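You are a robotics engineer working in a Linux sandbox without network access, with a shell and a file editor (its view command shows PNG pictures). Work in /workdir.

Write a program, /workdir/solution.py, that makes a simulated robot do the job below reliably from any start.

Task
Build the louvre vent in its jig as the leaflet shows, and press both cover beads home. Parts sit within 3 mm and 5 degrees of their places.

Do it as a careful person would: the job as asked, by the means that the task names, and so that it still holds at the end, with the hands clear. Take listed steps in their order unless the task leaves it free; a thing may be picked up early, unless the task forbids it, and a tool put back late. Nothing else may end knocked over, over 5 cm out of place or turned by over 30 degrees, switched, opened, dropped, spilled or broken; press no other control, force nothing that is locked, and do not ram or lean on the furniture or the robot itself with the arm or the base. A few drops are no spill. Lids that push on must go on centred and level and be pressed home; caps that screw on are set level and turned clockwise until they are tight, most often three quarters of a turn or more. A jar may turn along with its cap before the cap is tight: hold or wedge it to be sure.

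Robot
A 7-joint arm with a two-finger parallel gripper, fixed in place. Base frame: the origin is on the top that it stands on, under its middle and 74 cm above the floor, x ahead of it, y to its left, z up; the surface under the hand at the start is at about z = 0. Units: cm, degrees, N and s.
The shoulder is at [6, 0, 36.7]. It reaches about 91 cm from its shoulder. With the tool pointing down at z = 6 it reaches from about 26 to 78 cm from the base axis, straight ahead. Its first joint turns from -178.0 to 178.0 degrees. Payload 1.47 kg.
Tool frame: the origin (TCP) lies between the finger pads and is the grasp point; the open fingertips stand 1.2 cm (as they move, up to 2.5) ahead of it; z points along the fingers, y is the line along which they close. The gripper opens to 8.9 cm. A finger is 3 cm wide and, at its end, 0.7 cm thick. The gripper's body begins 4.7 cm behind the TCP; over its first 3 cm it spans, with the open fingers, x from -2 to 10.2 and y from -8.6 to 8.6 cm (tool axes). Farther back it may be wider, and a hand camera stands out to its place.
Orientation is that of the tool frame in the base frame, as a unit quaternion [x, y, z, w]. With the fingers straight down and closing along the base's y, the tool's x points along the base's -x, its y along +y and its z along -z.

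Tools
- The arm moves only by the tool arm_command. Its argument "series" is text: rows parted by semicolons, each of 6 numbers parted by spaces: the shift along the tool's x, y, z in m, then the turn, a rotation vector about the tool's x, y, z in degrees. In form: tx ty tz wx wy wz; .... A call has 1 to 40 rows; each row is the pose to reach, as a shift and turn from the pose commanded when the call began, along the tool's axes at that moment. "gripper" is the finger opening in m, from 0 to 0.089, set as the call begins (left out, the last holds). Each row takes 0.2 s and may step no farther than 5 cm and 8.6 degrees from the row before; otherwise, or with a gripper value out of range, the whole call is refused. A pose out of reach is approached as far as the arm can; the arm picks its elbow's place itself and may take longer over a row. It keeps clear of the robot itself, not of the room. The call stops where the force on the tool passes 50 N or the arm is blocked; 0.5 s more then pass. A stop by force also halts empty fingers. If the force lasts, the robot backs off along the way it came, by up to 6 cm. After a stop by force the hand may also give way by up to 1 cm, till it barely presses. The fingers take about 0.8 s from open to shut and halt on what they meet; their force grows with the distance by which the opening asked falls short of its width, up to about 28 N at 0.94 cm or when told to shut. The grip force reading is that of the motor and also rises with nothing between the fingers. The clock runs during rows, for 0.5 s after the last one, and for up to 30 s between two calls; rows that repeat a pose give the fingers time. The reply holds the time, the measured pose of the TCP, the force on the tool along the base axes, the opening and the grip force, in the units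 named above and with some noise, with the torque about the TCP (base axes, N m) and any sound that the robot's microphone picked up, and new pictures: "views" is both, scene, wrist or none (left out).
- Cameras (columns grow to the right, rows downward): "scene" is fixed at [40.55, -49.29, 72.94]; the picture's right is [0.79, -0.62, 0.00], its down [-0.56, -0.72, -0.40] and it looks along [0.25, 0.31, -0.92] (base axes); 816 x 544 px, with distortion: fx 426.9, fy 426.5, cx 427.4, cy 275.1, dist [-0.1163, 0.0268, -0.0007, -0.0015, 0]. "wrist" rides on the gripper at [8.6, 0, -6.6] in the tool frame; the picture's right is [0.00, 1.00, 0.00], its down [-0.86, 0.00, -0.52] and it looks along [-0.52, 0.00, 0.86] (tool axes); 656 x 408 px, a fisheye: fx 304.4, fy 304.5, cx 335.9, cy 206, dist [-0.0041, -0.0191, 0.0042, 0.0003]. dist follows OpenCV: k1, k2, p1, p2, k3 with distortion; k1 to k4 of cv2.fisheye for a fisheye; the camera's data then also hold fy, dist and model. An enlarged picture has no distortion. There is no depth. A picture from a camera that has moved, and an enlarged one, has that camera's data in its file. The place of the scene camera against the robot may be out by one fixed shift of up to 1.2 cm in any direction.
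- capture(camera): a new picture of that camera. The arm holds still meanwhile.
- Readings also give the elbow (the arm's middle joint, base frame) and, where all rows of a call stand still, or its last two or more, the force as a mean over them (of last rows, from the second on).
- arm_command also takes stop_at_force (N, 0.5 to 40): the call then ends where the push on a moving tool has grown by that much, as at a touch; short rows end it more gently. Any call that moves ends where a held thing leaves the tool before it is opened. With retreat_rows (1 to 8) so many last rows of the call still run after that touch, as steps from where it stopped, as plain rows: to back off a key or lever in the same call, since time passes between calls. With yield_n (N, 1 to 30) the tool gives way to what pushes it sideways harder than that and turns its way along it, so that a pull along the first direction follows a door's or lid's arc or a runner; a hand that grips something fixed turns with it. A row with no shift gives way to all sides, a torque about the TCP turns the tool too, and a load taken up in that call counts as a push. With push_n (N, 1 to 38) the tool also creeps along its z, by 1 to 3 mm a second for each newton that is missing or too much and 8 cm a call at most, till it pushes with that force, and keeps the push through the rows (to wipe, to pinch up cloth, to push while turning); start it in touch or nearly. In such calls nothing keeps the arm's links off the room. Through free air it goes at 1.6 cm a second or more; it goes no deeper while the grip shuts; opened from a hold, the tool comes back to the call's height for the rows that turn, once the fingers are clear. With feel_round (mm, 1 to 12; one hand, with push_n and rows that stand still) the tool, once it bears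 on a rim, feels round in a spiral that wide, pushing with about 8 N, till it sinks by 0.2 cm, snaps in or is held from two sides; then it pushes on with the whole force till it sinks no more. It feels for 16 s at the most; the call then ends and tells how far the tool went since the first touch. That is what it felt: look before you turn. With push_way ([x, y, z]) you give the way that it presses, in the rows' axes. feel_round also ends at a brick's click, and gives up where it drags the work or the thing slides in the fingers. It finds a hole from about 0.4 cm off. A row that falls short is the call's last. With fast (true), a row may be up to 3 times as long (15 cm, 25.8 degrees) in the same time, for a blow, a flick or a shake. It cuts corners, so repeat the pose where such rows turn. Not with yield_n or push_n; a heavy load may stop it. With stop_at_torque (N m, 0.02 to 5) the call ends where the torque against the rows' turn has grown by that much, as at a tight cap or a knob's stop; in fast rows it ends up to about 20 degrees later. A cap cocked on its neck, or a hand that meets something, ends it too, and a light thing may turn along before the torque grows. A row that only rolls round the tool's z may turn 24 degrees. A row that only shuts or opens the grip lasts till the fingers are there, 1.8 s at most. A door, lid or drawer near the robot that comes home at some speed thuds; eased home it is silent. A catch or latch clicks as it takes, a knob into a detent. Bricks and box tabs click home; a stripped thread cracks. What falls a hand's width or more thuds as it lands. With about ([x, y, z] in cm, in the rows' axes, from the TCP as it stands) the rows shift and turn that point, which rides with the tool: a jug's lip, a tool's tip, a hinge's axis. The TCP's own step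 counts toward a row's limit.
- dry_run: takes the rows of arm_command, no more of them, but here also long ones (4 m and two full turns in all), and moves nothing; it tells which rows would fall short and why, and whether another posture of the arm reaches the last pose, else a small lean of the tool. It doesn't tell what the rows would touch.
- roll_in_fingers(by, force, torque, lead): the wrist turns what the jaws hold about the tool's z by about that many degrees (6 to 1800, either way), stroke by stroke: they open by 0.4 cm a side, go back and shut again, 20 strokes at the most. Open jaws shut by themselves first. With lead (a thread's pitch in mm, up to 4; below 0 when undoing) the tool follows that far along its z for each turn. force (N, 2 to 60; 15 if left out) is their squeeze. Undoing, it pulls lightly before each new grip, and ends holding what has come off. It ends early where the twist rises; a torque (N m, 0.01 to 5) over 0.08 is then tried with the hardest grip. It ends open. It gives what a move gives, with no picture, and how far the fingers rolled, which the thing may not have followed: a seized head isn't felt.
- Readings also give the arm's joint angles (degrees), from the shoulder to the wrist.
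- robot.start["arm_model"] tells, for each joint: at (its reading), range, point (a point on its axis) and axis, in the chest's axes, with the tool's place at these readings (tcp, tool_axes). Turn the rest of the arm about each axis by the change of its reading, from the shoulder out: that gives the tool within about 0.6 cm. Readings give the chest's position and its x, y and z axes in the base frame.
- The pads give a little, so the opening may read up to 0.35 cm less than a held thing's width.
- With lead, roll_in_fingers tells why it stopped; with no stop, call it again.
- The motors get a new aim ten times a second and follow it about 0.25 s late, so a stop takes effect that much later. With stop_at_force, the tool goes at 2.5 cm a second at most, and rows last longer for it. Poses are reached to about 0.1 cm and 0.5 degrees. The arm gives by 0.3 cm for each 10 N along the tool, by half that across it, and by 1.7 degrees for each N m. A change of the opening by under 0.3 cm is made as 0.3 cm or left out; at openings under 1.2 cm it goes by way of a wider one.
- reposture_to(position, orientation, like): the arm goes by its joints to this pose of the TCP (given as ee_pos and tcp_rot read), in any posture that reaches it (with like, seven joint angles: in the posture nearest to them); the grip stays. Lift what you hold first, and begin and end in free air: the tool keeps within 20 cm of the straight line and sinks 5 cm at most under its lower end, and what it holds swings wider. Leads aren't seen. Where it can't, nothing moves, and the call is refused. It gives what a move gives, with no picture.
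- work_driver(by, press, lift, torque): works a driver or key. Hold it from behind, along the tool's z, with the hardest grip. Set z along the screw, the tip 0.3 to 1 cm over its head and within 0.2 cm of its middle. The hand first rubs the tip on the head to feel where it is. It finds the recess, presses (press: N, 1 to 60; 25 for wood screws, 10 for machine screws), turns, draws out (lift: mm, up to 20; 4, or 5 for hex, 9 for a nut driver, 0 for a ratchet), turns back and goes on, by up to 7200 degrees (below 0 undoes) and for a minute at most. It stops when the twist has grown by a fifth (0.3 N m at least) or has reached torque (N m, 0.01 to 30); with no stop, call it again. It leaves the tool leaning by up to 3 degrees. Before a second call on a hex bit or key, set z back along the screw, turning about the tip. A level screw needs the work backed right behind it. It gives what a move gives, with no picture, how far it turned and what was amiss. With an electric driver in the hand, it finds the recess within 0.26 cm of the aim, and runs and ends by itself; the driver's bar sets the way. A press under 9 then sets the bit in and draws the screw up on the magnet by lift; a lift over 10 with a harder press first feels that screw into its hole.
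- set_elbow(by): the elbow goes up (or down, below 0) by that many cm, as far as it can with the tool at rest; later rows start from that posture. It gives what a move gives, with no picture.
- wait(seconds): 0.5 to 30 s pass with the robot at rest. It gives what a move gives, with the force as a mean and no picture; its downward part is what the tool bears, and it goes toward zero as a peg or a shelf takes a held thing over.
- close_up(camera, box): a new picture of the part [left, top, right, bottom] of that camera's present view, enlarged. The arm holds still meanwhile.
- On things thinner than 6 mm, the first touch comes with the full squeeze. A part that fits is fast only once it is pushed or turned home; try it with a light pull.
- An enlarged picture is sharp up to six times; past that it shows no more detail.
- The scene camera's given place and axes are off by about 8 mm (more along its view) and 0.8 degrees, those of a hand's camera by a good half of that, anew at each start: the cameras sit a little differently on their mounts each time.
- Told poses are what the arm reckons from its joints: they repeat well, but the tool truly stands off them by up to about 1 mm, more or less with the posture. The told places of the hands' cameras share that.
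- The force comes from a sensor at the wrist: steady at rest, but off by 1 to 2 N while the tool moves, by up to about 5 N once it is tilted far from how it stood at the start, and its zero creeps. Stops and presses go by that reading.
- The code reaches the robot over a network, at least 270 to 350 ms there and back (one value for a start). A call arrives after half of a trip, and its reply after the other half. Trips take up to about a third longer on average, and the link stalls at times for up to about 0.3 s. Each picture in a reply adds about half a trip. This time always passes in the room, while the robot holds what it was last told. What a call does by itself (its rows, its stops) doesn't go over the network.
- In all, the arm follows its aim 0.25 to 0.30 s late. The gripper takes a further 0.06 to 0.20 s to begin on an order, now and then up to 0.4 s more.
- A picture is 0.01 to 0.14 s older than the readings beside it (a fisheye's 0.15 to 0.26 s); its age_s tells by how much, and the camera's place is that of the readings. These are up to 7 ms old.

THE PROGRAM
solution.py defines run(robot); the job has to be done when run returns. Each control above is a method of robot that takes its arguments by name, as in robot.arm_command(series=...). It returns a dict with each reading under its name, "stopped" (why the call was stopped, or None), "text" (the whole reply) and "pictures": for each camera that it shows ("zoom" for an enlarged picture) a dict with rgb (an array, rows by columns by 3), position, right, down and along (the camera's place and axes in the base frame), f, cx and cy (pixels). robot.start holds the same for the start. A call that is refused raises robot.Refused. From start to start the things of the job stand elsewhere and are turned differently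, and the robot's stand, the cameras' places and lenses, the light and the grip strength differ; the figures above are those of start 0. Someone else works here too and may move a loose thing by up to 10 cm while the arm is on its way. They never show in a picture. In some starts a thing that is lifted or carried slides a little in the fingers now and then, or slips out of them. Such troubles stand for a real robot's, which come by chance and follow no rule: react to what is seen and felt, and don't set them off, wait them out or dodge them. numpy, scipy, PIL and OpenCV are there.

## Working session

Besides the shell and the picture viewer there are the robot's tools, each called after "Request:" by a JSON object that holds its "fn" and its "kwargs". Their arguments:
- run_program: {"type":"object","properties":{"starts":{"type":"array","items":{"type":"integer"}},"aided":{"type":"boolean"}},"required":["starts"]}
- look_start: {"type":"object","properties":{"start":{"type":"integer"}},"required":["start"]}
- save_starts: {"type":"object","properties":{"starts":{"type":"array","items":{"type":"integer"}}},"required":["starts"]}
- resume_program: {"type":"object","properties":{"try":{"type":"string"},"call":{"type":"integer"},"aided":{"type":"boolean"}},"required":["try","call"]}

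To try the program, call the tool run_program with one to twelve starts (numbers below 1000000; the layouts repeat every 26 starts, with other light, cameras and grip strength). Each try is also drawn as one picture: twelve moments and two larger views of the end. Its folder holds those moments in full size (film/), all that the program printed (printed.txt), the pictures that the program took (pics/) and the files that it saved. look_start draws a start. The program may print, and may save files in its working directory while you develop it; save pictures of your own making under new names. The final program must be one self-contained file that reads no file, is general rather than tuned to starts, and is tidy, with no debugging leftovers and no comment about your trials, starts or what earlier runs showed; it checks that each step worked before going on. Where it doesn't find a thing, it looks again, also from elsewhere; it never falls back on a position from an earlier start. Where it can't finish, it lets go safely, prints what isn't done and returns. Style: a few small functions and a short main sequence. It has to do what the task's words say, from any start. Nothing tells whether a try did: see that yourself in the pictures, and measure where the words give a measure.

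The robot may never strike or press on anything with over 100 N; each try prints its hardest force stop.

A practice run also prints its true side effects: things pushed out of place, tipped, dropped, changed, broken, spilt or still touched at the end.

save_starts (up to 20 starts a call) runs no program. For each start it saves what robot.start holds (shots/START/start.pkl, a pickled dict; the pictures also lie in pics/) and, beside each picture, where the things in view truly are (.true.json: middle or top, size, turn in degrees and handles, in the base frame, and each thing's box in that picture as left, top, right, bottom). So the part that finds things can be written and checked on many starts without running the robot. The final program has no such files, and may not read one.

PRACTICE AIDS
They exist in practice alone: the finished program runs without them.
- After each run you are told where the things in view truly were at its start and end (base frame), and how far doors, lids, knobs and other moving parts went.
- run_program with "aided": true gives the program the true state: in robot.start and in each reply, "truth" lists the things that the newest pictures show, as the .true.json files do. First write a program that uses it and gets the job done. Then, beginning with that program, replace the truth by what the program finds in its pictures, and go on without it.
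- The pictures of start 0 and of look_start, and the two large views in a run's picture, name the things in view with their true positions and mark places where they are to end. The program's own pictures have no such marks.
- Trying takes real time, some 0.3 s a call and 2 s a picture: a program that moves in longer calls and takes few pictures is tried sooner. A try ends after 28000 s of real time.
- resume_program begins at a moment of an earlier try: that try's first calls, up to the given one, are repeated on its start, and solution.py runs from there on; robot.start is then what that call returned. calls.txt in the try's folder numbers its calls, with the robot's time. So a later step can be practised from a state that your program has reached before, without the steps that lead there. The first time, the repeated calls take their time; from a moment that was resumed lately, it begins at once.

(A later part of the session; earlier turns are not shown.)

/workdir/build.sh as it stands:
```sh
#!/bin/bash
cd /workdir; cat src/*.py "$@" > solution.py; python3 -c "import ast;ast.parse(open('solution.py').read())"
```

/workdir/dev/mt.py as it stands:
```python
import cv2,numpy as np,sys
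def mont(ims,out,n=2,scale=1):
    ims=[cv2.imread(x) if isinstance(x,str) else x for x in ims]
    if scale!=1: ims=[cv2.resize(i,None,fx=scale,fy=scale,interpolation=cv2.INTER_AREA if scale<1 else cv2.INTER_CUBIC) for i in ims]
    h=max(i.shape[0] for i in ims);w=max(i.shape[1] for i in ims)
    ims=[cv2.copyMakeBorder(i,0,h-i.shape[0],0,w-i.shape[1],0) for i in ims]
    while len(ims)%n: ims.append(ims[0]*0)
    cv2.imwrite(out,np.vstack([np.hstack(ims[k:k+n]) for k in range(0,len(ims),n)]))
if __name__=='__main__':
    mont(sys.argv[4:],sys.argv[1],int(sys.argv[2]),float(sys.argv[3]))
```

```bash
cd /workdir && cat dev/t_dbg.py dev/t_drop.py dev/env.py; cat dev/mock.py dev/p2.py; ls runs | tail -20; du -sh runs; df -h . | tail -1
```

```text
# ---- dev only
import pickle, time, traceback, base64, zlib, sys
np.set_printoptions(precision=2, suppress=True, linewidth=170)
FITS,VIEWS,CHECK,LOG=[],[],[],[]
DBG={'on':False}
RESUME=None
def say(*a): LOG.append(' '.join(str(x) for x in a))
_print=print
def print(*a): say('PRINT',*a);_print(*a)
_fit,_refit=fit,refit
def logfit(tag,views,shape,guess,spread,boxes,pose,share):
    if DBG['on']:
        say(f"  {tag}#{len(FITS)} {shape.name} v{[v.n for v in views]} {share:.2f} d={difference(guess,pose)}")
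        FITS.append(dict(views=[v.n for v in views],shape=shape.name,samples=zlib.compress(shape.samples.astype(np.float32).tobytes()) if shape.name=='group' else None,sboxes=shape.boxes,
                         hand=1 if shape is SIDES[1] else -1 if shape is SIDES[-1] else 0,guess=guess,spread=spread,boxes=list(boxes),pose=pose,share=share))
    return pose,share
def fit(views,shape,guess,spread,boxes=(),camera_spread=()): return logfit('fit',views,shape,guess,spread,boxes,*_fit(views,shape,guess,spread,boxes,camera_spread))
def refit(views,shape,guess,spread,bench,boxes=()): return logfit('refit#fit',views,shape,guess,spread,boxes,*_refit(views,shape,guess,spread,bench,boxes))
_look=Scene.look
def look(self,*a,**k):
    v=_look(self,*a,**k);v.n=len(VIEWS);v.tcp=self.arm.tcp;v.opening=self.arm.opening
    d=dict(v.__dict__);d['image']=cv2.imencode('.png',np.clip(np.exp(d['image'])-11.5,0,255).astype(np.uint8))[1];VIEWS.append(d);return v
Scene.look=look
def dump(**more):
    pickle.dump(dict(views=VIEWS,fits=FITS,v8=True,**more),open('log.pkl','wb'));open('log.txt','w').write('\n'.join(LOG)+'\n')
class Counting:
    def __init__(s,robot): s.r,s.n,s.start,s.Refused=robot,0,robot.start,robot.Refused
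    def __getattr__(s,name):
        def call(**k):
            try: r=getattr(s.r,name)(**k);s.n+=1
            except s.Refused as e: say('   REFUSED',s.n,name,e,{a:np.round(b,2) for a,b in k.items() if a!='series'},'from',STATE['sc'].arm.joints);raise
            if r.get('stopped'): say('   STOP',s.n,name,r['stopped'],r.get('ft_force'))
            if 'heard:' in r.get('text',''): say('   HEARD',s.n,r['text'].partition('heard:')[2].strip()[:60])
            return r
        return call
_note=Arm.note
def note(self,reply):
    _note(self,reply);self.time=reply.get('time_s')
Arm.note=note
def trace(cls,name,info=None):
    f=getattr(cls,name)
    def g(self,*a,**k):
        r=f(self,*a,**k);arm=getattr(self,'arm',self)
        say(f' {name} c{arm.robot.n} t{arm.time}',info(self,a,r) if info else '');return r
    setattr(cls,name,g)
rollof=lambda p:round(np.degrees(np.arctan2(p[2,1],p[2,2])))
trace(Arm,'touch',lambda s,a,r:f'left {r:.2f} {difference(s.tcp,a[0][-1])} F{s.force}')
trace(Arm,'push',lambda s,a,r:f'z {s.tcp[2,3]:.2f} F{s.force}')
trace(Arm,'grip',lambda s,a,r:f'{a[0]:.2f} -> {s.opening}')
trace(Scene,'locate',lambda s,a,r:f'{a[0].name} {a[0].corners().mean(0)} yaw {heading(a[0].pose):.1f} roll {rollof(a[0].pose)} pitch {np.degrees(a[0].pose[2,0]):.1f}')
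trace(Fitter,'pick',lambda s,a,r:f'grasp {difference(DOWN if a[0].hold.grasp[0,0]>0 else turn(z=180)@DOWN,a[0].hold.grasp)} to {a[0].entry[-1][:3,3]} roll {rollof(a[0].entry[-1])}')
trace(Fitter,'sight',lambda s,a,r:f'seat {difference(a[0].pose,r)}')
trace(Fitter,'measure_held',lambda s,a,r:f'slid {difference(inv(s.plan.hold.grasp),s.held)}')
trace(Fitter,'deviation',lambda s,a,r:r)
for _n in ('release','put_down','let_go','push_on','press_home'): trace(Fitter,_n)
SH={'s1':SIDES[1],'s-1':SIDES[-1],'sp':PLAIN_SIDE,'e':END,'b':BEAD,'l':SLAT}
def checkpoint(arm,sc,label):
    arm.rest()
    lens={k:(v if k!='rgb' else v.shape) for k,v in sc.lens.items()}
    st=dict(n=arm.robot.n,label=label,kin=dict(arm.kinematics.__dict__),aim=arm.aim,lens=lens,chart=dict(places=sc.chart.places[:1,:1],blue=np.round(sc.chart.blue*8).astype(np.uint8)),
            scene={k:v for k,v in sc.__dict__.items() if k not in('robot','arm','lens','parts','chart')},
            parts=[{**p.__dict__,'shape':[k for k,v in SH.items() if v is p.shape][0]} for p in sc.parts])
    CHECK.append((st['n'],label,pickle.dumps(st)));say(f'== {label} call {st["n"]} t={arm.time}')
_build_in=Fitter.build_in
def build_in(self,parts,*a):
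    DBG['on']=True;name=parts[0].name;k=DBG[name]=DBG.get(name,0)+1
    if k>sum(p.state=='built in' for p in parts): checkpoint(self.arm,self.scene,name);_build_in(self,parts,*a)
Fitter.build_in=build_in
STATE={}
_ainit,_sinit=Arm.__init__,Scene.__init__
def ainit(arm,robot):
    if RESUME is None: return _ainit(arm,robot)
    st=STATE['st']=pickle.loads(zlib.decompress(base64.b64decode(RESUME)));robot.n=st['n']
    arm.robot=robot;arm.kinematics=Kinematics.__new__(Kinematics);arm.kinematics.__dict__.update(st['kin'])
    arm.snaps=0;arm.random=np.random.default_rng(0);arm.note(robot.start);arm.aim,arm.load=st['aim'],[]
def sinit(sc,robot,arm):
    STATE['sc']=sc
    if RESUME is None: return _sinit(sc,robot,arm)
    st=STATE['st'];sc.__dict__.update(st['scene']);sc.robot,sc.arm=robot,arm;sc.lens={**st['lens'],'rgb':np.zeros(st['lens']['rgb'],np.uint8)}
    sc.chart=Chart.__new__(Chart);sc.chart.places,sc.chart.blue=st['chart']['places'],st['chart']['blue'].astype(np.float32)/8
    sc.parts=[];sc.survey=lambda:None
    for d in st['parts']:
        p=Part.__new__(Part);p.__dict__.update(d);p.shape=SH[d['shape']];sc.parts.append(p)
Arm.__init__,Scene.__init__=ainit,sinit
_run=run
def run(robot):
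    try: _run(Counting(robot))
    except Exception: print(traceback.format_exc())
    sc=STATE['sc'];say('cam',difference(np.eye(4),sc.error),'t',sc.arm.time);dump(jig=sc.jig,check=CHECK,bench=sc.bench,kin=sc.arm.kinematics.__dict__,card=sc.card)

# ---- dev only: drops parts on purpose
EVENTS={('side',1):'topple',('end',1):'topple',('slat',1):'topple',('slat',2):'miss',('slat',4):'over',('bead',1):'over'}
_insert=Fitter.insert
RNG=[]
def insert(self,place):
    arm,sc,plan=self.arm,self.scene,self.plan;part=plan.part
    if not RNG: RNG.append(np.random.default_rng(int(sc.lens['f']*1000)))
    ev=EVENTS.pop((part.name,DBG[part.name]),None);rng=RNG[0]
    if ev is None: return _insert(self,place)
    if ev=='topple':
        fr=bench_perches(sc,part,part.shape.size[0]+4,14);poses=[f@s@shift(z=5.5)@turn(x=r) for f in fr for s in EITHER_WAY for r in (50,-50)]
        for k,q in arm.ranked([shift(z=8)@p@inv(self.held) for p in poses],[norm(p[:2,3]-sc.jig[:2,3])/20+rng.uniform() for p in poses]):
            g=poses[k]@inv(self.held)
            if plan.passable([shift(z=8)@g,g],[q],5,.3) is not None: break
        arm.travel(shift(z=8)@g,q,sc.boxes(part));arm.move(g)
    elif ev=='miss':
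        arm.move(shift(*rng.uniform(-1,1,2),-rng.uniform(2,7))@arm.aim)
    else:
        self.carry();arm.move(shift(*rng.uniform(-2,2,2),0)@arm.aim)
    arm.grip(plan.hold.width+2);arm.grip(0);say('DROPPED',ev,(arm.tcp@self.held)[:3,3]);_print('DROPPED',ev)
    raise Trouble('dropped on purpose')
Fitter.insert=insert
import sys,zlib,pickle,glob,json,time
for _f in sorted(glob.glob('/workdir/src/*.py')): exec(compile(open(_f).read(),_f,'exec'))
sys.path.insert(0,'/workdir/dev')
from mt import mont
np.set_printoptions(precision=2,suppress=True,linewidth=170)
def bgr(view): return np.clip(np.exp(view.image)-12,0,255).astype(np.uint8)[:,:,::-1].copy()
def draw(view,items,boxes=(),scale=1):
    im=cv2.resize(bgr(view),None,fx=scale,fy=scale,interpolation=cv2.INTER_CUBIC)
    for shape,pose in items:
        other=[b for s,p in items if p is not pose for b in moved(p,s.boxes)]
        pts,n,_=view.edges(shape,pose,list(boxes)+other)
        if not len(pts): continue
        px=view.project(apply(pose,pts));gap,cl=view.nearest_edges(px,n,1.5)
        for p,g,c in zip(px,gap,cl):
            q=(p+.5)*scale-.5
            cv2.circle(im,(int(q[0]*16),int(q[1]*16)),10,(0,255,0) if c>.15 and abs(g)<1.5 else (0,0,255),-1,cv2.LINE_AA,4)
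    return im
def truth(start):
    T=[]
    for f in glob.glob(f'/workdir/shots/{start%26}/pics/*.true.json'):
        for t in json.load(open(f))['things']:
            if not any(u['centre']==t['centre'] for u in T): T.append(t)
    return T
def unplain(o,err):
    if isinstance(o,dict) and o.get('isview'):
        v=View.__new__(View);v.__dict__.update(o);v.image=v.image.astype(np.float32)
        if err is not None: v.error=err
        return v
    if isinstance(o,dict): return {k:unplain(v,err) for k,v in o.items()}
    if isinstance(o,(list,tuple)): return [unplain(v,err) for v in o]
    return o
def load(run,share=True):
    return unplain(pickle.load(open(f'/workdir/runs/{run}/log.pkl','rb')),np.eye(4) if share else None)
from functools import cached_property
class LazyView(View):
    @cached_property
    def image(s): return np.log(cv2.imdecode(s.png,cv2.IMREAD_UNCHANGED).astype(np.float32)+12)
def log(run):
    f=glob.glob(f'/workdir/runs/{run}*/log.pkl')[0];L=pickle.load(open(f,'rb'));V=[]
    for d in L['views']:
        v=LazyView.__new__(LazyView);v.__dict__.update({k:x for k,x in d.items() if k!='image'});v.png=d['image'];V.append(v)
    L['views']=V
    for f in L['fits']:
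        if f['shape']=='group':
            s=Shape('group',None,JIG.size,[],f['sboxes']);s.samples=f['samples'] if not isinstance(f['samples'],bytes) else np.frombuffer(zlib.decompress(f['samples']),np.float32).reshape(-1,4,3)
        else: s={'side':SIDES.get(f['hand'],PLAIN_SIDE),'end':END,'bead':BEAD,'slat':SLAT,'jig':JIG,'leaflet':LEAFLET}[f['shape']]
        f['S']=s;f['V']=[V[k] for k in f['views']]
    return L
def over(L,n,scale=1,last=None):
    v=L['views'][n];fs=[f for f in L['fits'] if n in f['views']]
    if last: fs=fs[-last:]
    im=cv2.resize(bgr(v),None,fx=scale,fy=scale,interpolation=cv2.INTER_CUBIC)
    for f in fs:
        pts,nn,_=v.edges(f['S'],f['pose'],f['boxes'])
        if not len(pts): continue
        px=v.project(apply(f['pose'],pts));gap,cl=v.nearest_edges(px,nn,1.5)
        for p,g,c in zip(px,gap,cl):
            q=(p+.5)*scale-.5
            cv2.circle(im,(int(q[0]*16),int(q[1]*16)),12,(0,255,0) if c>.15 and abs(g)<1.5 else (0,0,255),-1,cv2.LINE_AA,4)
    cv2.putText(im,str(n),(5,20),0,.7,(0,255,255),2)
    return im
from env import *
class Mock:
    class Refused(Exception): pass
    def __init__(s,n):
        s.start=pickle.load(open(f'/workdir/shots/{n}/start.pkl','rb'));s.k=Kinematics(s.start)
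        s.q=np.array(s.start['joint angles']);s.T=s.k.forward(s.q[None])[0][0];s.w=8.9;s.n=0
    def reply(s):
        s.n+=1
        return {'ee_pos':s.T[:3,3].tolist(),'tcp_rot':Rotation.from_matrix(s.T[:3,:3]).as_quat().tolist(),'joint angles':s.q.tolist(),'gripper_width':s.w,'ft_force':[0,0,0],'stopped':None,'text':''}
    def wait(s,seconds): return s.reply()
    def reposture_to(s,position,orientation,like):
        s.T=shift(*position);s.T[:3,:3]=Rotation.from_quat(orientation).as_matrix();s.q=np.array(like);return s.reply()
    def arm_command(s,series,gripper=None,**k):
        if gripper is not None: s.w=gripper*100
        T0=s.T
        for row in series.split(';'):
            s.T=T0@offset(np.array(row.split(),float)*[100,100,100,1,1,1])
            q,c=s.k.solve(s.T[None],s.q[None],15)
            if not np.isfinite(c[0]): print('   MOCK: row unreachable',s.T[:3,3])
            s.q=q[0]
        return s.reply()
    def close_up(s,camera,box):
        p=dict(s.start['pictures']['wrist']);T0=shift(*s.start['ee_pos']);T0[:3,:3]=Rotation.from_quat(s.start['tcp_rot']).as_matrix()
        C=s.T@inv(T0)@camera_pose(p);p.update(position=C[:3,3],right=C[:3,0],down=C[:3,1],along=C[:3,2],rgb=p['rgb'][:8,:8])
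        return {'pictures':{'zoom':p}}
def scene(n):
    r=Mock(n);arm=Arm(r);sc=Scene(r,arm);T=truth(n)
    sl=[t for t in T if 'slat' in t['name']];R=turn(z=sl[0]['yaw'])
    c=min(sl,key=lambda t:np.dot(t['centre'],R[:3,0]))['centre'];sc.jig=J=shift(c[0],c[1],0)@R@shift(-21.8,-5,0)
    lf=[t for t in T if 'leaf' in t['name']]
    L=shift(*lf[0]['centre'][:2])@turn(z=lf[0]['yaw']) if lf else J@shift(-3,23)
    sc.card=moved(L,LEAFLET.boxes,.3);sc.note_jig(J);sc.parts=[]
    hand=-1
    for name in ('side','end','bead'):
        for t in T:
            if name in t['name']:
                P=shift(*t['centre'][:2],t['foot_top_z'][1])@turn(z=t['yaw']+(90 if name=='end' else 0))
                sc.parts.append(Part({'side':SIDES[hand],'end':END,'bead':BEAD}[name],P))
                if name=='side': hand=-hand
    sc.parts+=[Part(SLAT,J@s@shift(z=4),"parked") for s in SLOTS]
    return r,arm,sc
# full kinematic mock: python3 p2.py [flank|flat|over] layouts...
from mock import *
import env,builtins
G=Fitter.pick.__globals__
mode=sys.argv[1];OUT=[]
G['fit']=lambda views,shape,guess,*a,**k:(guess,1.0)
G['refit']=lambda views,shape,guess,*a,**k:(guess,0.0)
Scene.look=lambda s,points=None:None
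Scene.confirm=lambda s,p:None
def locate(sc,part):
    middle, across = part.corners().mean(0), turn(z=heading(part.pose))[:3, 1]
    points = middle + (part.corners() - middle) * 1.1
    for lean in (-.5,.5): sc.view(points,17,[part],bearing=unit(UP+lean*across))
Scene.locate=locate
Fitter.deviation=lambda s,part,place:difference(place.pose,part.pose)[2]
_pick=Fitter.pick
def pick(s,plan):
    s.arm.robot.width=plan.hold.width;H=plan.hold;T=plan.part.pose@H.reach;E=plan.entry[-1]@H.grasp
    d=f"{plan.part.name[:2]}:{H.penalty:.1f}"
    if H.penalty>1.5: d+=f"(t{np.degrees(np.arccos(-T[2,2])):.0f}>{np.degrees(np.arccos(-E[2,2])):.0f})"
    OUT.append(d+('x' if len(plan.exit)>3 else ''));_pick(s,plan);s.arm.robot.width=0
Fitter.pick=pick
_cmd=Mock.arm_command
def cmd(s,series,gripper=None,**k):
    if gripper is not None: gripper=max(gripper,getattr(s,'width',0)/100)
    if 'push_n' in k: r=s.reply();r['text']='heard: snap';s.T=shift(z=-1.14)@s.T;return r
    return _cmd(s,series,gripper,**k)
Mock.arm_command=cmd
_touch=Arm.touch
Arm.touch=lambda s,goals,force=6,spacing=.3:(_touch(s,goals,force,1.5),0.2)[1]
_push_on=Fitter.push_on
def push_on(s,place,*a): _push_on(s,place,*a);s.plan.part.pose=place.pose
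Fitter.push_on=push_on
_pd=Fitter.put_down
def put_down(s):
    _pd(s);part=s.plan.part;e=part.pose=s.plan.entry[-1];OUT.append(f'PARK{difference(s.scene.jig,e)[:2].round()}')
    if abs(e[2,0])<.5:
        k=upper_face(part) if abs(e[2,2])<.5 else 0;F,w,d=face(part.shape,k);m=part.corners().mean(0)
        part.pose=shift(m[0],m[1],part.corners()[:,2].min()+d)@turn(z=heading(e))@inv(F)
Fitter.put_down=put_down
_route=Arm.route
def route(s,p,b):
    t=time.time();r=_route(s,p,b)
    if len(r)>2: OUT.append(f'~{len(r)-2}'+(f'[{time.time()-t:.0f}s]' if time.time()-t>2 else ''))
    return r
Arm.route=route
G['print']=lambda *a:OUT.append('!'+a[0][18:])
def lay(part,k,at=None):
    F,w,d=face(part.shape,k);m=part.corners().mean(0) if at is None else at
    part.pose=shift(m[0],m[1],d+(0 if at is None else at[2]))@turn(z=heading(part.pose))@inv(F);part.state='loose'
for n in map(int,sys.argv[2:]):
    r,arm,sc=scene(n);sc.chart=type('C',(),{'bare':lambda s,p:True})();t0=time.time();OUT.clear()
    for b,t in zip(sc.named('bead'),[t for t in truth(n) if 'bead' in t['name']]):
        if t['tilt']>20:
            c=shift(*t['centre'][:2])@turn(z=t['yaw'])@turn(x=t['tilt'])@shift(z=.5);b.pose=shift(z=0-b.corners(c)[:,2].min())@c
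    if mode=='slat':
        for k,p in enumerate(sc.named('slat')):
            if k in(0,5): lay(p,1,apply(sc.jig,[[20,5,1.7],[0,0,4.8]][k//5]))
        sc.named('slat')[5].pose=sc.jig@shift(24,-9,0)@turn(z=70)@shift(z=.6)@inv(face(SLAT,1)[0])
    elif mode!='-':
        lay(sc.named('side')[0],2 if mode=='over' else 1 if n%2 else -1);lay(sc.named('end')[0],1)
        lay(sc.named('slat')[0],1,apply(sc.jig,[20,5,1.7]))
    try: build(sc,Fitter(arm,sc))
    except Trouble as t: OUT.append('FAIL '+str(t))
    builtins.print(n,' '.join(OUT)[:500],f'{time.time()-t0:.0f}s',flush=True)
013_start8
014_start24
015_start24
016_start24
017_start5
017_start6
018_start26
018_start29
018_start30
018_start35
018_start39
018_start40
018_start42
018_start47
018_start49
018_start51
019_start12
019_start19
019_start24
019_start5
3.1G	runs
/dev/vda        252G  4.7G   77G   6% /
```

```bash
cd /workdir && ./build.sh dev/t_dbg.py && cp -r src dev/src_c6
```

```text
(no output)
```

Request:
{"fn": "run_program", "kwargs": {"starts": [29,30,35,39,40,47,51,7,10,15]}}

```text
start 29: the program ran to its end; ended at 914 s after 464 calls; force stops 0; side effects: none; picture: runs/020_start29/film.png
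truly, at the start (base frame, cm): louvre slat middle [41.9, 7.6, 2.5], turned -45.0 degrees; louvre slat middle [44.4, 5.1, 2.5], turned -45.0 degrees; louvre slat middle [46.8, 2.7, 2.5], turned -45.0 degrees; louvre slat middle [49.3, 0.2, 2.5], turned -45.0 degrees; louvre slat middle [51.8, -2.3, 2.5], turned -45.0 degrees; louvre slat middle [54.3, -4.8, 2.5], turned -45.0 degrees; louvre side middle [5.5, 29.7, 2.0], turned 58.0 degrees; louvre end middle [41.6, -17.5, 2.0], turned 113.0 degrees; louvre side middle [-2.6, 35.0, 2.0], turned 58.0 degrees; louvre end middle [27.5, -0.9, 2.0], turned -47.0 degrees; cover bead middle [-8.2, 42.4, 1.1], turned 36.0 degrees; cover bead middle [-13.3, 48.0, 0.9], turned -134.0 degrees; leaflet middle [37.0, 38.3, 13.3], turned -45.0 degrees
truly, at the end (base frame, cm): louvre slat middle [28.5, 14.0, 3.0], turned 135.0 degrees; louvre slat middle [26.3, 16.2, 3.0], turned 135.0 degrees; louvre slat middle [24.1, 18.4, 3.0], turned -45.0 degrees; louvre slat middle [21.9, 20.6, 3.0], turned -45.0 degrees; louvre slat middle [19.7, 22.8, 3.0], turned -45.0 degrees; louvre slat middle [17.5, 25.0, 3.0], turned -45.0 degrees; louvre side middle [17.9, 14.4, 2.8], turned -45.0 degrees; louvre end middle [30.9, 11.6, 2.8], turned 135.0 degrees; louvre side middle [28.0, 24.5, 2.8], turned -45.0 degrees; louvre end middle [15.1, 27.4, 2.8], turned -45.0 degrees; cover bead middle [17.9, 14.4, 4.9], turned -45.0 degrees; cover bead middle [28.0, 24.5, 4.9], turned -45.0 degrees; leaflet middle [37.0, 38.3, 13.3], turned -45.0 degrees
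Mishap with a part (bead): the hand was stopped (None).
The vent is built and both beads have snapped home.

start 30: the program ran to its end; ended at 1058 s after 550 calls; force stops 0; side effects: none; picture: runs/020_start30/film.png
truly, at the start (base frame, cm): louvre slat middle [41.9, 14.7, 2.5], turned -45.0 degrees; louvre slat middle [44.4, 12.2, 2.5], turned -45.0 degrees; louvre slat middle [46.8, 9.7, 2.5], turned -45.0 degrees; louvre slat middle [49.3, 7.3, 2.5], turned -45.0 degrees; louvre slat middle [51.8, 4.8, 2.5], turned -45.0 degrees; louvre slat middle [54.3, 2.3, 2.5], turned -45.0 degrees; louvre side middle [1.9, 34.0, 2.0], turned 58.0 degrees; louvre end middle [34.3, -15.6, 2.0], turned -2.0 degrees; louvre side middle [2.1, 43.8, 2.0], turned 45.0 degrees; louvre end middle [65.4, -1.5, 2.0], turned -131.0 degrees; cover bead middle [6.3, 58.1, 1.1], turned 57.0 degrees; cover bead middle [-8.5, 57.1, 1.1], turned -124.0 degrees
truly, at the end (base frame, cm): louvre slat middle [28.5, 21.0, 3.0], turned -45.0 degrees; louvre slat middle [26.3, 23.2, 3.0], turned -45.0 degrees; louvre slat middle [24.1, 25.4, 3.0], turned -45.0 degrees; louvre slat middle [21.9, 27.6, 3.0], turned -45.0 degrees; louvre slat middle [19.7, 29.8, 3.0], turned -45.0 degrees; louvre slat middle [17.5, 32.0, 3.0], turned -45.0 degrees; louvre side middle [17.9, 21.5, 2.8], turned -45.0 degrees; louvre end middle [30.9, 18.6, 2.8], turned 135.0 degrees; louvre side middle [28.0, 31.5, 2.8], turned -45.0 degrees; louvre end middle [15.1, 34.4, 2.8], turned -45.0 degrees; cover bead middle [28.0, 31.5, 4.9], turned -45.0 degrees; cover bead middle [17.9, 21.5, 4.9], turned -45.0 degrees; leaflet middle [37.6, 45.4, 13.3], turned -45.0 degrees
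Mishap with a part (slat): the hand was stopped (stopped in row 8: the held thing left the tool; the commanded pose is now the measured one).
Mishap with a part (slat): the hand was stopped (stopped in row 5: the held thing left the tool; the commanded pose is now the measured one).
The vent is built and both beads have snapped home.

start 35: the program ran to its end; ended at 2295 s after 1364 calls; force stops 0; side effects: none; picture: runs/020_start35/film.png
truly, at the start (base frame, cm): louvre slat middle [40.0, -19.3, 2.5], turned -90.0 degrees; louvre slat middle [40.0, -22.8, 2.5], turned -90.0 degrees; louvre slat middle [40.0, -26.3, 2.5], turned -90.0 degrees; louvre slat middle [40.0, -29.8, 2.5], turned -90.0 degrees; louvre slat middle [40.0, -33.3, 2.5], turned -90.0 degrees; louvre slat middle [40.0, -36.8, 2.5], turned -90.0 degrees; louvre side middle [28.4, 22.5, 2.0], turned -176.0 degrees; louvre end middle [20.2, 2.4, 2.0], turned -150.0 degrees; louvre side middle [26.5, 29.6, 2.0], turned 9.0 degrees; louvre end middle [12.9, -20.2, 2.0], turned 141.0 degrees; cover bead middle [40.0, 36.3, 1.2], turned 0.0 degrees; cover bead middle [37.1, 48.8, 1.0], turned -134.0 degrees; leaflet middle [58.7, 5.5, 13.3], turned -90.0 degrees
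truly, at the end (base frame, cm): louvre slat middle [40.0, -19.3, 2.5], turned -90.0 degrees; louvre slat middle [40.0, -22.8, 2.5], turned -90.0 degrees; louvre slat middle [40.0, -26.3, 2.5], turned -90.0 degrees; louvre slat middle [40.0, -29.8, 2.5], turned -90.0 degrees; louvre slat middle [40.0, -33.3, 2.5], turned -90.0 degrees; louvre slat middle [40.0, -36.8, 2.5], turned -90.0 degrees; louvre side middle [27.9, 2.5, 2.8], turned -90.0 degrees; louvre end middle [12.8, 3.5, 0.9], turned -159.0 degrees; louvre side middle [42.1, 2.5, 2.8], turned -90.0 degrees; louvre end middle [35.0, -8.7, 2.8], turned -90.0 degrees; cover bead middle [40.0, 36.3, 1.2], turned 0.0 degrees; cover bead middle [37.1, 48.8, 1.0], turned -134.0 degrees; leaflet middle [58.7, 5.5, 13.3], turned -90.0 degrees
Mishap with a part (side): the hand was stopped (stopped in row 6: the held thing left the tool; the commanded pose is now the measured one).
Mishap with a part (end): the arm was stopped on its way (the held thing left the tool; the commanded pose is now the measured one).
Mishap with a part (end): a end is not to be found.
Mishap with a part (end): a end is not to be found.
Mishap with a part (end): a end is not to be found.
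Mishap with a part (end): a end is not to be found.
Mishap with a part (end): a end is not to be found.
Mishap with a part (end): a end is not to be found.
Mishap with a part (end): a end is not to be found.
Mishap with a part (end): a end is not to be found.
Mishap with a part (end): a end is not to be found.
Mishap with a part (end): a end is not to be found.
Mishap with a part (end): a end is not to be found.
Mishap with a part (end): a end is not to be found.
Mishap with a part (end): a end is not to be found.
The vent is not finished: a part (end) could not be put in its place. Not built in: end, bead, bead, slat, slat, slat, slat, slat, slat.

start 39: the program ran to its end; ended at 1030 s after 526 calls; force stops 0; side effects: none; picture: runs/020_start39/film.png
truly, at the start (base frame, cm): louvre slat middle [40.0, -29.2, 2.5], turned -90.0 degrees; louvre slat middle [40.0, -32.7, 2.5], turned -90.0 degrees; louvre slat middle [40.0, -36.2, 2.5], turned -90.0 degrees; louvre slat middle [40.0, -39.7, 2.5], turned -90.0 degrees; louvre slat middle [40.0, -43.2, 2.5], turned -90.0 degrees; louvre slat middle [40.0, -46.7, 2.5], turned -90.0 degrees; louvre side middle [23.5, 9.1, 2.0], turned 11.0 degrees; louvre end middle [3.5, -26.1, 2.0], turned -101.0 degrees; louvre side middle [27.1, 19.0, 2.0], turned -4.0 degrees; louvre end middle [15.9, -36.5, 2.0], turned -167.0 degrees; cover bead middle [40.0, 26.3, 1.2], turned 0.0 degrees; cover bead middle [34.2, 37.4, 0.9], turned -176.0 degrees; leaflet middle [57.6, -0.4, 13.3], turned -87.0 degrees
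truly, at the end (base frame, cm): louvre slat middle [35.0, -15.3, 3.0], turned 90.0 degrees; louvre slat middle [35.1, -12.2, 3.0], turned 90.0 degrees; louvre slat middle [35.0, -9.1, 3.0], turned 90.0 degrees; louvre slat middle [35.1, -6.0, 3.0], turned -90.0 degrees; louvre slat middle [35.1, -2.9, 3.0], turned 90.0 degrees; louvre slat middle [35.0, 0.2, 3.0], turned 90.0 degrees; louvre side middle [27.9, -7.5, 2.8], turned -90.0 degrees; louvre end middle [35.0, -18.7, 2.8], turned -90.0 degrees; louvre side middle [42.1, -7.5, 2.8], turned -90.0 degrees; louvre end middle [35.0, 3.7, 2.8], turned -90.0 degrees; cover bead middle [42.1, -7.5, 4.9], turned -90.0 degrees; cover bead middle [27.9, -7.5, 4.9], turned -90.0 degrees; leaflet middle [57.6, -0.4, 13.3], turned -87.0 degrees
The vent is built and both beads have snapped home.

start 40: the program ran to its end; ended at 1196 s after 579 calls; force stops 0; side effects: none; picture: runs/020_start40/film.png
truly, at the start (base frame, cm): louvre slat middle [40.0, -24.3, 2.5], turned -90.0 degrees; louvre slat middle [40.0, -27.8, 2.5], turned -90.0 degrees; louvre slat middle [40.0, -31.3, 2.5], turned -90.0 degrees; louvre slat middle [40.0, -34.8, 2.5], turned -90.0 degrees; louvre slat middle [40.0, -38.3, 2.5], turned -90.0 degrees; louvre slat middle [40.0, -41.8, 2.5], turned -90.0 degrees; louvre side middle [21.7, 15.0, 2.0], turned -4.0 degrees; louvre end middle [21.7, -25.2, 2.0], turned -4.0 degrees; louvre side middle [29.5, 22.9, 2.0], turned 1.0 degrees; louvre end middle [18.1, -38.2, 2.0], turned 102.0 degrees; cover bead middle [40.0, 31.3, 1.2], turned 0.0 degrees; cover bead middle [36.4, 45.6, 0.9], turned -38.0 degrees
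truly, at the end (base frame, cm): louvre slat middle [34.9, -10.3, 3.0], turned 90.0 degrees; louvre slat middle [35.0, -7.2, 3.0], turned 90.0 degrees; louvre slat middle [34.9, -4.1, 3.0], turned -90.0 degrees; louvre slat middle [35.0, -1.0, 3.0], turned -90.0 degrees; louvre slat middle [35.0, 2.1, 3.0], turned -90.0 degrees; louvre slat middle [35.0, 5.2, 3.0], turned 90.0 degrees; louvre side middle [27.9, -2.5, 2.8], turned -90.0 degrees; louvre end middle [35.0, -13.7, 2.8], turned 90.0 degrees; louvre side middle [42.1, -2.5, 2.8], turned -90.0 degrees; louvre end middle [35.0, 8.7, 2.8], turned 90.0 degrees; cover bead middle [42.1, -2.5, 4.9], turned 90.0 degrees; cover bead middle [27.9, -2.5, 4.9], turned 90.0 degrees; leaflet middle [57.1, 3.6, 13.3], turned -90.0 degrees
Mishap with a part (side): the fingers did not close on it.
Mishap with a part (bead): the arm was stopped on its way (the held thing left the tool; the commanded pose is now the measured one).
The vent is built and both beads have snapped home.

start 47: the program ran to its end; ended at 939 s after 476 calls; force stops 0; side effects: none; picture: runs/020_start47/film.png
truly, at the start (base frame, cm): louvre slat middle [70.2, -13.6, 2.5], turned -45.0 degrees; louvre slat middle [72.7, -16.1, 2.5], turned -45.0 degrees; louvre slat middle [75.1, -18.6, 2.5], turned -45.0 degrees; louvre slat middle [77.6, -21.0, 2.5], turned -45.0 degrees; louvre slat middle [80.1, -23.5, 2.5], turned -45.0 degrees; louvre slat middle [82.6, -26.0, 2.5], turned -45.0 degrees; louvre side middle [32.5, 8.8, 2.0], turned 47.0 degrees; louvre end middle [48.0, -23.8, 2.0], turned -138.0 degrees; louvre side middle [30.8, 14.5, 2.0], turned 47.0 degrees; louvre end middle [46.5, -35.7, 2.0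], turned 30.0 degrees; cover bead middle [25.9, 33.9, 0.9], turned -135.0 degrees; cover bead middle [30.0, 25.0, 1.2], turned 56.0 degrees
truly, at the end (base frame, cm): louvre slat middle [56.8, -7.3, 3.0], turned 135.0 degrees; louvre slat middle [54.6, -5.1, 3.0], turned -45.0 degrees; louvre slat middle [52.4, -2.9, 3.0], turned -45.0 degrees; louvre slat middle [50.2, -0.7, 3.0], turned -45.0 degrees; louvre slat middle [48.0, 1.5, 3.0], turned -45.0 degrees; louvre slat middle [45.8, 3.7, 3.0], turned 135.0 degrees; louvre side middle [46.3, -6.7, 2.8], turned -45.0 degrees; louvre end middle [43.4, 6.2, 2.8], turned -45.0 degrees; louvre side middle [56.3, 3.2, 2.8], turned -45.0 degrees; louvre end middle [59.2, -9.7, 2.8], turned -45.0 degrees; cover bead middle [46.3, -6.7, 4.9], turned 135.0 degrees; cover bead middle [56.3, 3.2, 4.9], turned 135.0 degrees; leaflet middle [64.8, 16.5, 13.3], turned -48.0 degrees
The vent is built and both beads have snapped home.

start 51: the program ran to its end; ended at 1075 s after 550 calls; force stops 0; side effects: none; picture: runs/020_start51/film.png
truly, at the start (base frame, cm): louvre slat middle [63.1, -6.5, 2.5], turned -45.0 degrees; louvre slat middle [65.6, -9.0, 2.5], turned -45.0 degrees; louvre slat middle [68.1, -11.5, 2.5], turned -45.0 degrees; louvre slat middle [70.5, -13.9, 2.5], turned -45.0 degrees; louvre slat middle [73.0, -16.4, 2.5], turned -45.0 degrees; louvre slat middle [75.5, -18.9, 2.5], turned -45.0 degrees; louvre side middle [24.5, 7.6, 2.0], turned 67.0 degrees; louvre end middle [76.7, -32.0, 2.0], turned 154.0 degrees; louvre side middle [22.4, 23.9, 2.0], turned 52.0 degrees; louvre end middle [58.7, -27.7, 2.0], turned 109.0 degrees; cover bead middle [23.8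, 32.7, 1.2], turned 45.0 degrees; cover bead middle [14.1, 39.9, 1.0], turned -161.0 degrees; leaflet middle [54.2, 27.6, 13.3], turned -45.0 degrees
truly, at the end (base frame, cm): louvre slat middle [49.7, -0.1, 3.0], turned -45.0 degrees; louvre slat middle [47.5, 2.0, 3.0], turned -45.0 degrees; louvre slat middle [45.3, 4.2, 3.0], turned -45.0 degrees; louvre slat middle [43.1, 6.4, 3.0], turned -45.0 degrees; louvre slat middle [40.9, 8.6, 3.0], turned -45.0 degrees; louvre slat middle [38.7, 10.8, 3.0], turned 135.0 degrees; louvre side middle [39.2, 0.3, 2.8], turned -45.0 degrees; louvre end middle [36.3, 13.3, 2.8], turned -45.0 degrees; louvre side middle [49.2, 10.4, 2.8], turned -45.0 degrees; louvre end middle [52.1, -2.6, 2.8], turned -45.0 degrees; cover bead middle [49.2, 10.4, 4.9], turned -45.0 degrees; cover bead middle [39.2, 0.3, 4.9], turned 135.0 degrees; leaflet middle [54.2, 27.6, 13.3], turned -45.0 degrees
Mishap with a part (slat): the hand was stopped (stopped in row 8: the held thing left the tool; the commanded pose is now the measured one).
Mishap with a part (slat): the hand was stopped (stopped in row 7: the held thing left the tool; the commanded pose is now the measured one).
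Mishap with a part (slat): it is not where it was.
Mishap with a part (slat): it is not where it was.
Mishap with a part (bead): the hand was stopped (stopped in row 8: the held thing left the tool; the commanded pose is now the measured one).
The vent is built and both beads have snapped home.

start 7: the program ran to its end; ended at 1194 s after 621 calls; force stops 0; side effects: none; picture: runs/020_start7/film.png
truly, at the start (base frame, cm): louvre slat middle [40.0, -39.3, 2.5], turned -90.0 degrees; louvre slat middle [40.0, -42.8, 2.5], turned -90.0 degrees; louvre slat middle [40.0, -46.3, 2.5], turned -90.0 degrees; louvre slat middle [40.0, -49.8, 2.5], turned -90.0 degrees; louvre slat middle [40.0, -53.3, 2.5], turned -90.0 degrees; louvre slat middle [40.0, -56.8, 2.5], turned -90.0 degrees; louvre side middle [27.2, 2.7, 2.0], turned -7.0 degrees; louvre end middle [22.4, -31.7, 2.0], turned -165.0 degrees; louvre side middle [22.1, 10.6, 2.0], turned -8.0 degrees; louvre end middle [28.6, -52.8, 2.0], turned -10.0 degrees; cover bead middle [29.1, 30.0, 0.9], turned 2.0 degrees; cover bead middle [40.0, 21.7, 1.2], turned 0.0 degrees; leaflet middle [57.2, -13.5, 13.3], turned -89.0 degrees
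truly, at the end (base frame, cm): louvre slat middle [35.0, -25.3, 3.0], turned 90.0 degrees; louvre slat middle [35.0, -22.2, 3.0], turned 90.0 degrees; louvre slat middle [35.0, -19.1, 3.0], turned 90.0 degrees; louvre slat middle [35.0, -16.0, 3.0], turned 90.0 degrees; louvre slat middle [35.0, -12.9, 3.0], turned 90.0 degrees; louvre slat middle [35.0, -9.8, 3.0], turned 90.0 degrees; louvre side middle [27.9, -17.5, 2.8], turned -90.0 degrees; louvre end middle [35.0, -6.3, 2.8], turned 90.0 degrees; louvre side middle [42.1, -17.5, 2.8], turned -90.0 degrees; louvre end middle [35.0, -28.7, 2.8], turned 90.0 degrees; cover bead middle [27.9, -17.5, 4.9], turned 90.0 degrees; cover bead middle [42.1, -17.5, 4.9], turned -90.0 degrees; leaflet middle [57.2, -13.5, 13.3], turned -89.0 degrees
Mishap with a part (bead): the fingers did not close on it.
The vent is built and both beads have snapped home.

start 10: the program ran to its end; ended at 2627 s after 1423 calls; force stops 0; side effects: none; picture: runs/020_start10/film.png
truly, at the start (base frame, cm): louvre slat middle [35.0, -24.3, 2.5], turned -90.0 degrees; louvre slat middle [35.0, -27.8, 2.5], turned -90.0 degrees; louvre slat middle [35.0, -31.3, 2.5], turned -90.0 degrees; louvre slat middle [35.0, -34.8, 2.5], turned -90.0 degrees; louvre slat middle [35.0, -38.3, 2.5], turned -90.0 degrees; louvre slat middle [35.0, -41.8, 2.5], turned -90.0 degrees; louvre side middle [25.7, 17.9, 2.0], turned -4.0 degrees; louvre end middle [15.6, -39.5, 2.0], turned -69.0 degrees; louvre side middle [19.7, 23.5, 2.0], turned -2.0 degrees; louvre end middle [19.7, -18.9, 2.0], turned 78.0 degrees; cover bead middle [29.8, 30.5, 1.1], turned 10.0 degrees; cover bead middle [48.0, 47.3, 0.9],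 turned 147.0 degrees; leaflet middle [51.7, 1.9, 13.3], turned -91.0 degrees
truly, at the end (base frame, cm): louvre slat middle [30.0, -10.3, 3.0], turned -90.0 degrees; louvre slat middle [30.0, -7.2, 3.0], turned 90.0 degrees; louvre slat middle [30.0, -4.1, 3.0], turned 90.0 degrees; louvre slat middle [30.0, -1.0, 3.0], turned -90.0 degrees; louvre slat middle [35.3, -38.2, 3.1], turned -90.0 degrees; louvre slat middle [35.0, -41.8, 2.5], turned -90.0 degrees; louvre side middle [22.9, -2.5, 2.8], turned -90.0 degrees; louvre end middle [30.0, -13.7, 2.8], turned 90.0 degrees; louvre side middle [37.1, -2.5, 2.8], turned -90.0 degrees; louvre end middle [30.0, 8.7, 2.8], turned -90.0 degrees; cover bead middle [29.8, 30.5, 1.1], turned 10.0 degrees; cover bead middle [48.0, 47.3, 0.9], turned 147.0 degrees
Mishap with a part (slat): the hand was stopped (stopped in row 7: the held thing left the tool; the commanded pose is now the measured one).
Mishap with a part (slat): the hand was stopped (stopped in row 8: the held thing left the tool; the commanded pose is now the measured one).
Mishap with a part (slat): a slat is not to be found.
Mishap with a part (slat): a slat is not to be found.
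Mishap with a part (slat): a slat is not to be found.
Mishap with a part (slat): a slat is not to be found.
Mishap with a part (slat): a slat is not to be found.
Mishap with a part (slat): a slat is not to be found.
Mishap with a part (slat): a slat is not to be found.
Mishap with a part (slat): a slat is not to be found.
Mishap with a part (slat): a slat is not to be found.
Mishap with a part (slat): a slat is not to be found.
Mishap with a part (slat): a slat is not to be found.
Mishap with a part (slat): a slat is not to be found.
Mishap with a part (slat): a slat is not to be found.
The vent is not finished: a part (slat) could not be put in its place. Not built in: bead, bead, slat, slat.

start 15: the program ran to its end; ended at 1064 s after 525 calls; force stops 1, the hardest at 58 N; side effects: none; picture: runs/020_start15/film.png
truly, at the start (base frame, cm): louvre slat middle [35.0, -24.3, 2.5], turned -90.0 degrees; louvre slat middle [35.0, -27.8, 2.5], turned -90.0 degrees; louvre slat middle [35.0, -31.3, 2.5], turned -90.0 degrees; louvre slat middle [35.0, -34.8, 2.5], turned -90.0 degrees; louvre slat middle [35.0, -38.3, 2.5], turned -90.0 degrees; louvre slat middle [35.0, -41.8, 2.5], turned -90.0 degrees; louvre side middle [21.1, 14.4, 2.0], turned 21.0 degrees; louvre end middle [18.8, -23.2, 2.0], turned -133.0 degrees; louvre side middle [27.3, 27.3, 2.0], turned 0.0 degrees; louvre end middle [32.6, -53.6, 2.0], turned 70.0 degrees; cover bead middle [35.0, 31.3, 1.2], turned 0.0 degrees; cover bead middle [28.8, 43.8, 0.9], turned 10.0 degrees; leaflet middle [52.9, 3.1, 13.3], turned -90.0 degrees
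truly, at the end (base frame, cm): louvre slat middle [30.0, -10.3, 3.0], turned 90.0 degrees; louvre slat middle [30.0, -7.2, 3.0], turned -90.0 degrees; louvre slat middle [30.1, -4.1, 3.0], turned -90.0 degrees; louvre slat middle [30.0, -1.0, 3.0], turned 90.0 degrees; louvre slat middle [30.1, 2.1, 3.0], turned 90.0 degrees; louvre slat middle [30.0, 5.2, 3.0], turned 90.0 degrees; louvre side middle [22.9, -2.5, 2.8], turned -90.0 degrees; louvre end middle [30.0, 8.7, 2.8], turned -90.0 degrees; louvre side middle [37.1, -2.5, 2.8], turned -90.0 degrees; louvre end middle [30.0, -13.7, 2.8], turned 90.0 degrees; cover bead middle [37.1, -2.5, 4.9], turned -90.0 degrees; cover bead middle [22.9, -2.5, 4.9], turned 90.0 degrees; leaflet middle [52.9, 3.1, 13.3], turned -90.0 degrees
Mishap with a part (bead): the hand was stopped (None).
Mishap with a part (bead): the hand was stopped (None).
The vent is built and both beads have snapped home.
```

```bash
cd /workdir/runs && for s in 29 15 40 7; do echo "=== $s"; grep -n -B7 -A3 "PRINT Mishap" 020_start$s/log.txt | grep -v "fit#" | cut -c1-220; done; grep -n "STOP" 020_start15/log.txt | grep -v "touch\|grown" | head
```

```text
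=== 29
328-   STOP 402 arm_command stopped in row 12: the force on the tool changed by as much as was asked; the commanded pose now lies on the row's line, as far along as the tool got [0.0, 0.2, 2.8]
329- touch c402 t808.0 left 0.44 [-0.03  0.09  0.43 -0.   -0.    0.03] F[0.  0.2 2.8]
330-   HEARD 403 snap
331- push c403 t810.0 z 8.22 F[-3.9 -1.  35.8]
332- grip c405 t812.9 0.00 -> 0.0
333- touch c410 t824.6 left 0.37 [ 0.23  0.09  0.27  0.03 -0.12  0.01] F[-0.6  0.   1.1]
334- push c411 t825.6 z 8.83 F[-0.5 -0.1  1.2]
335:PRINT Mishap with a part (bead): the hand was stopped (None).
336-== bead call 413 t=828.5
337- touch c415 t832.0 left 1.13 [ 0.51  0.34  0.95  0.03 -0.12  0.01] F[-0.6  0.5  0.8]
338- let_go c415 t832.0 
=== 15
306- measure_held c411 t842.3 slid [-0.07 -0.    0.02  0.    0.14  0.02]
308- sight c411 t842.3 seat [ 0.01  0.    0.05 -0.04 -0.   -0.05]
309- touch c413 t847.0 left 0.06 [-0.06 -0.02 -0.01  0.04  0.02  0.16] F[0.3 0.5 0.1]
310- touch c414 t848.3 left 0.07 [-0.06 -0.04 -0.    0.04  0.02  0.16] F[ 0.4  0.1 -0.5]
311- grip c416 t851.3 2.91 -> 2.89
312:PRINT Mishap with a part (bead): the hand was stopped (None).
313- let_go c418 t854.1 
--
342-   STOP 469 arm_command stopped in row 12: the force on the tool changed by as much as was asked; the commanded pose now lies on the row's line, as far along as the tool got [-0.3, -1.1, 4.8]
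343- touch c469 t965.8 left 0.46 [ 0.13  0.06  0.43 -0.08  0.03  0.01] F[-0.3 -1.1  4.8]
344-   STOP 470 arm_command stopped in row 3: the force on the tool passed its limit at 58 N (the readings are from after the stop); the commanded pose is now the measured one [-0.8, 0.7, 7.0]
345-   HEARD 470 snap
346-stops so far: 1, the hardest at 58 N
347-stopped in row 3: 
348- push c470 t967.2 z 8.53 F[-0.8  0.7  7. ]
349:PRINT Mishap with a part (bead): the hand was stopped (None).
350-== bead call 472 t=970.3
351- touch c474 t973.9 left 1.09 [ 0.22 -0.07  1.07 -0.32  0.27  0.05] F[-0.3 -0.6  0.3]
352- let_go c474 t973.9 
=== 40
17- locate c56 t129.6 side [29.56 22.86  1.99] yaw 0.8 roll 0 pitch -0.0
18- grip c57 t137.3 3.60 -> 3.56
20- touch c62 t148.9 left 0.05 [-0.03  0.03  0.02 -0.15  0.14  0.01] F[-0.5 -0.2  0.4]
21- grip c63 t151.0 0.00 -> 0.0
22- grip c64 t152.9 2.90 -> 2.88
23- release c65 t155.0 
24:PRINT Mishap with a part (side): the fingers did not close on it.
25- touch c67 t158.6 left 0.04 [ 0.02 -0.    0.04 -0.15  0.14  0.01] F[-0.3 -0.3  0.3]
26- let_go c67 t158.6 
--
426- locate c495 t1019.4 bead [40.03 31.26  1.56] yaw 0.0 roll 0 pitch 0.0
427- grip c496 t1025.0 3.60 -> 3.6
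429- touch c501 t1036.4 left 0.06 [ 0.06  0.01 -0.   -0.04 -0.32  0.03] F[ 0.  -0.6  0. ]
430- grip c502 t1038.5 0.00 -> 2.2
431- pick c503 t1041.1 grasp [ 4.65 -0.   -1.36  0.    0.    0.  ] to [42.08 -2.44  6.1 ] roll 0
432-   STOP 505 reposture_to the held thing left the tool; the commanded pose is now the measured one [-0.2, -0.5, 0.2]
433:PRINT Mishap with a part (bead): the arm was stopped on its way (the held thing left the tool; the commanded pose is now the measured one).
434- touch c507 t1050.3 left 0.07 [ 0.03  0.03  0.05 -0.11  0.04  0.01] F[-0.2 -0.3  0.1]
435- let_go c507 t1050.3 
=== 7
366- locate c450 t874.3 bead [29.21 30.    1.3 ] yaw 2.3 roll 0 pitch 0.2
367- grip c451 t879.6 3.60 -> 3.6
369- touch c456 t890.6 left 0.04 [-0.01  0.03  0.01  0.1  -0.24 -0.09] F[-0.4  0.   0.2]
370- grip c457 t892.5 0.00 -> 0.0
371- grip c458 t894.4 2.90 -> 2.88
372- release c459 t896.3 
373:PRINT Mishap with a part (bead): the fingers did not close on it.
374- touch c461 t900.1 left 0.01 [ 0.01  0.01 -0.   -0.02 -0.02 -0.09] F[-0.2 -0.1  0.2]
375- let_go c461 t900.1 
93:   STOP 154 arm_command stopped in row 5: the force on the tool changed by as much as was asked; the commanded pose now lies on the row's line, as far along as the tool got [-0.9, -0.2, 0.7]
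197:   STOP 273 arm_command stopped in row 8: the force on the tool changed by as much as was asked; the commanded pose now lies on the row's line, as far along as the tool got [0.0, 0.2, -0.3]
342:   STOP 469 arm_command stopped in row 12: the force on the tool changed by as much as was asked; the commanded pose now lies on the row's line, as far along as the tool got [-0.3, -1.1, 4.8]
344:   STOP 470 arm_command stopped in row 3: the force on the tool passed its limit at 58 N (the readings are from after the stop); the commanded pose is now the measured one [-0.8, 0.7, 7.0]
380:   STOP 512 arm_command stopped in row 12: the force on the tool changed by as much as was asked; the commanded pose now lies on the row's line, as far along as the tool got [0.5, -0.8, 1.4]
386:   STOP 518 arm_command stopped in row 13: the force on the tool changed by as much as was asked; the commanded pose now lies on the row's line, as far along as the tool got [0.2, -0.5, 1.7]
```

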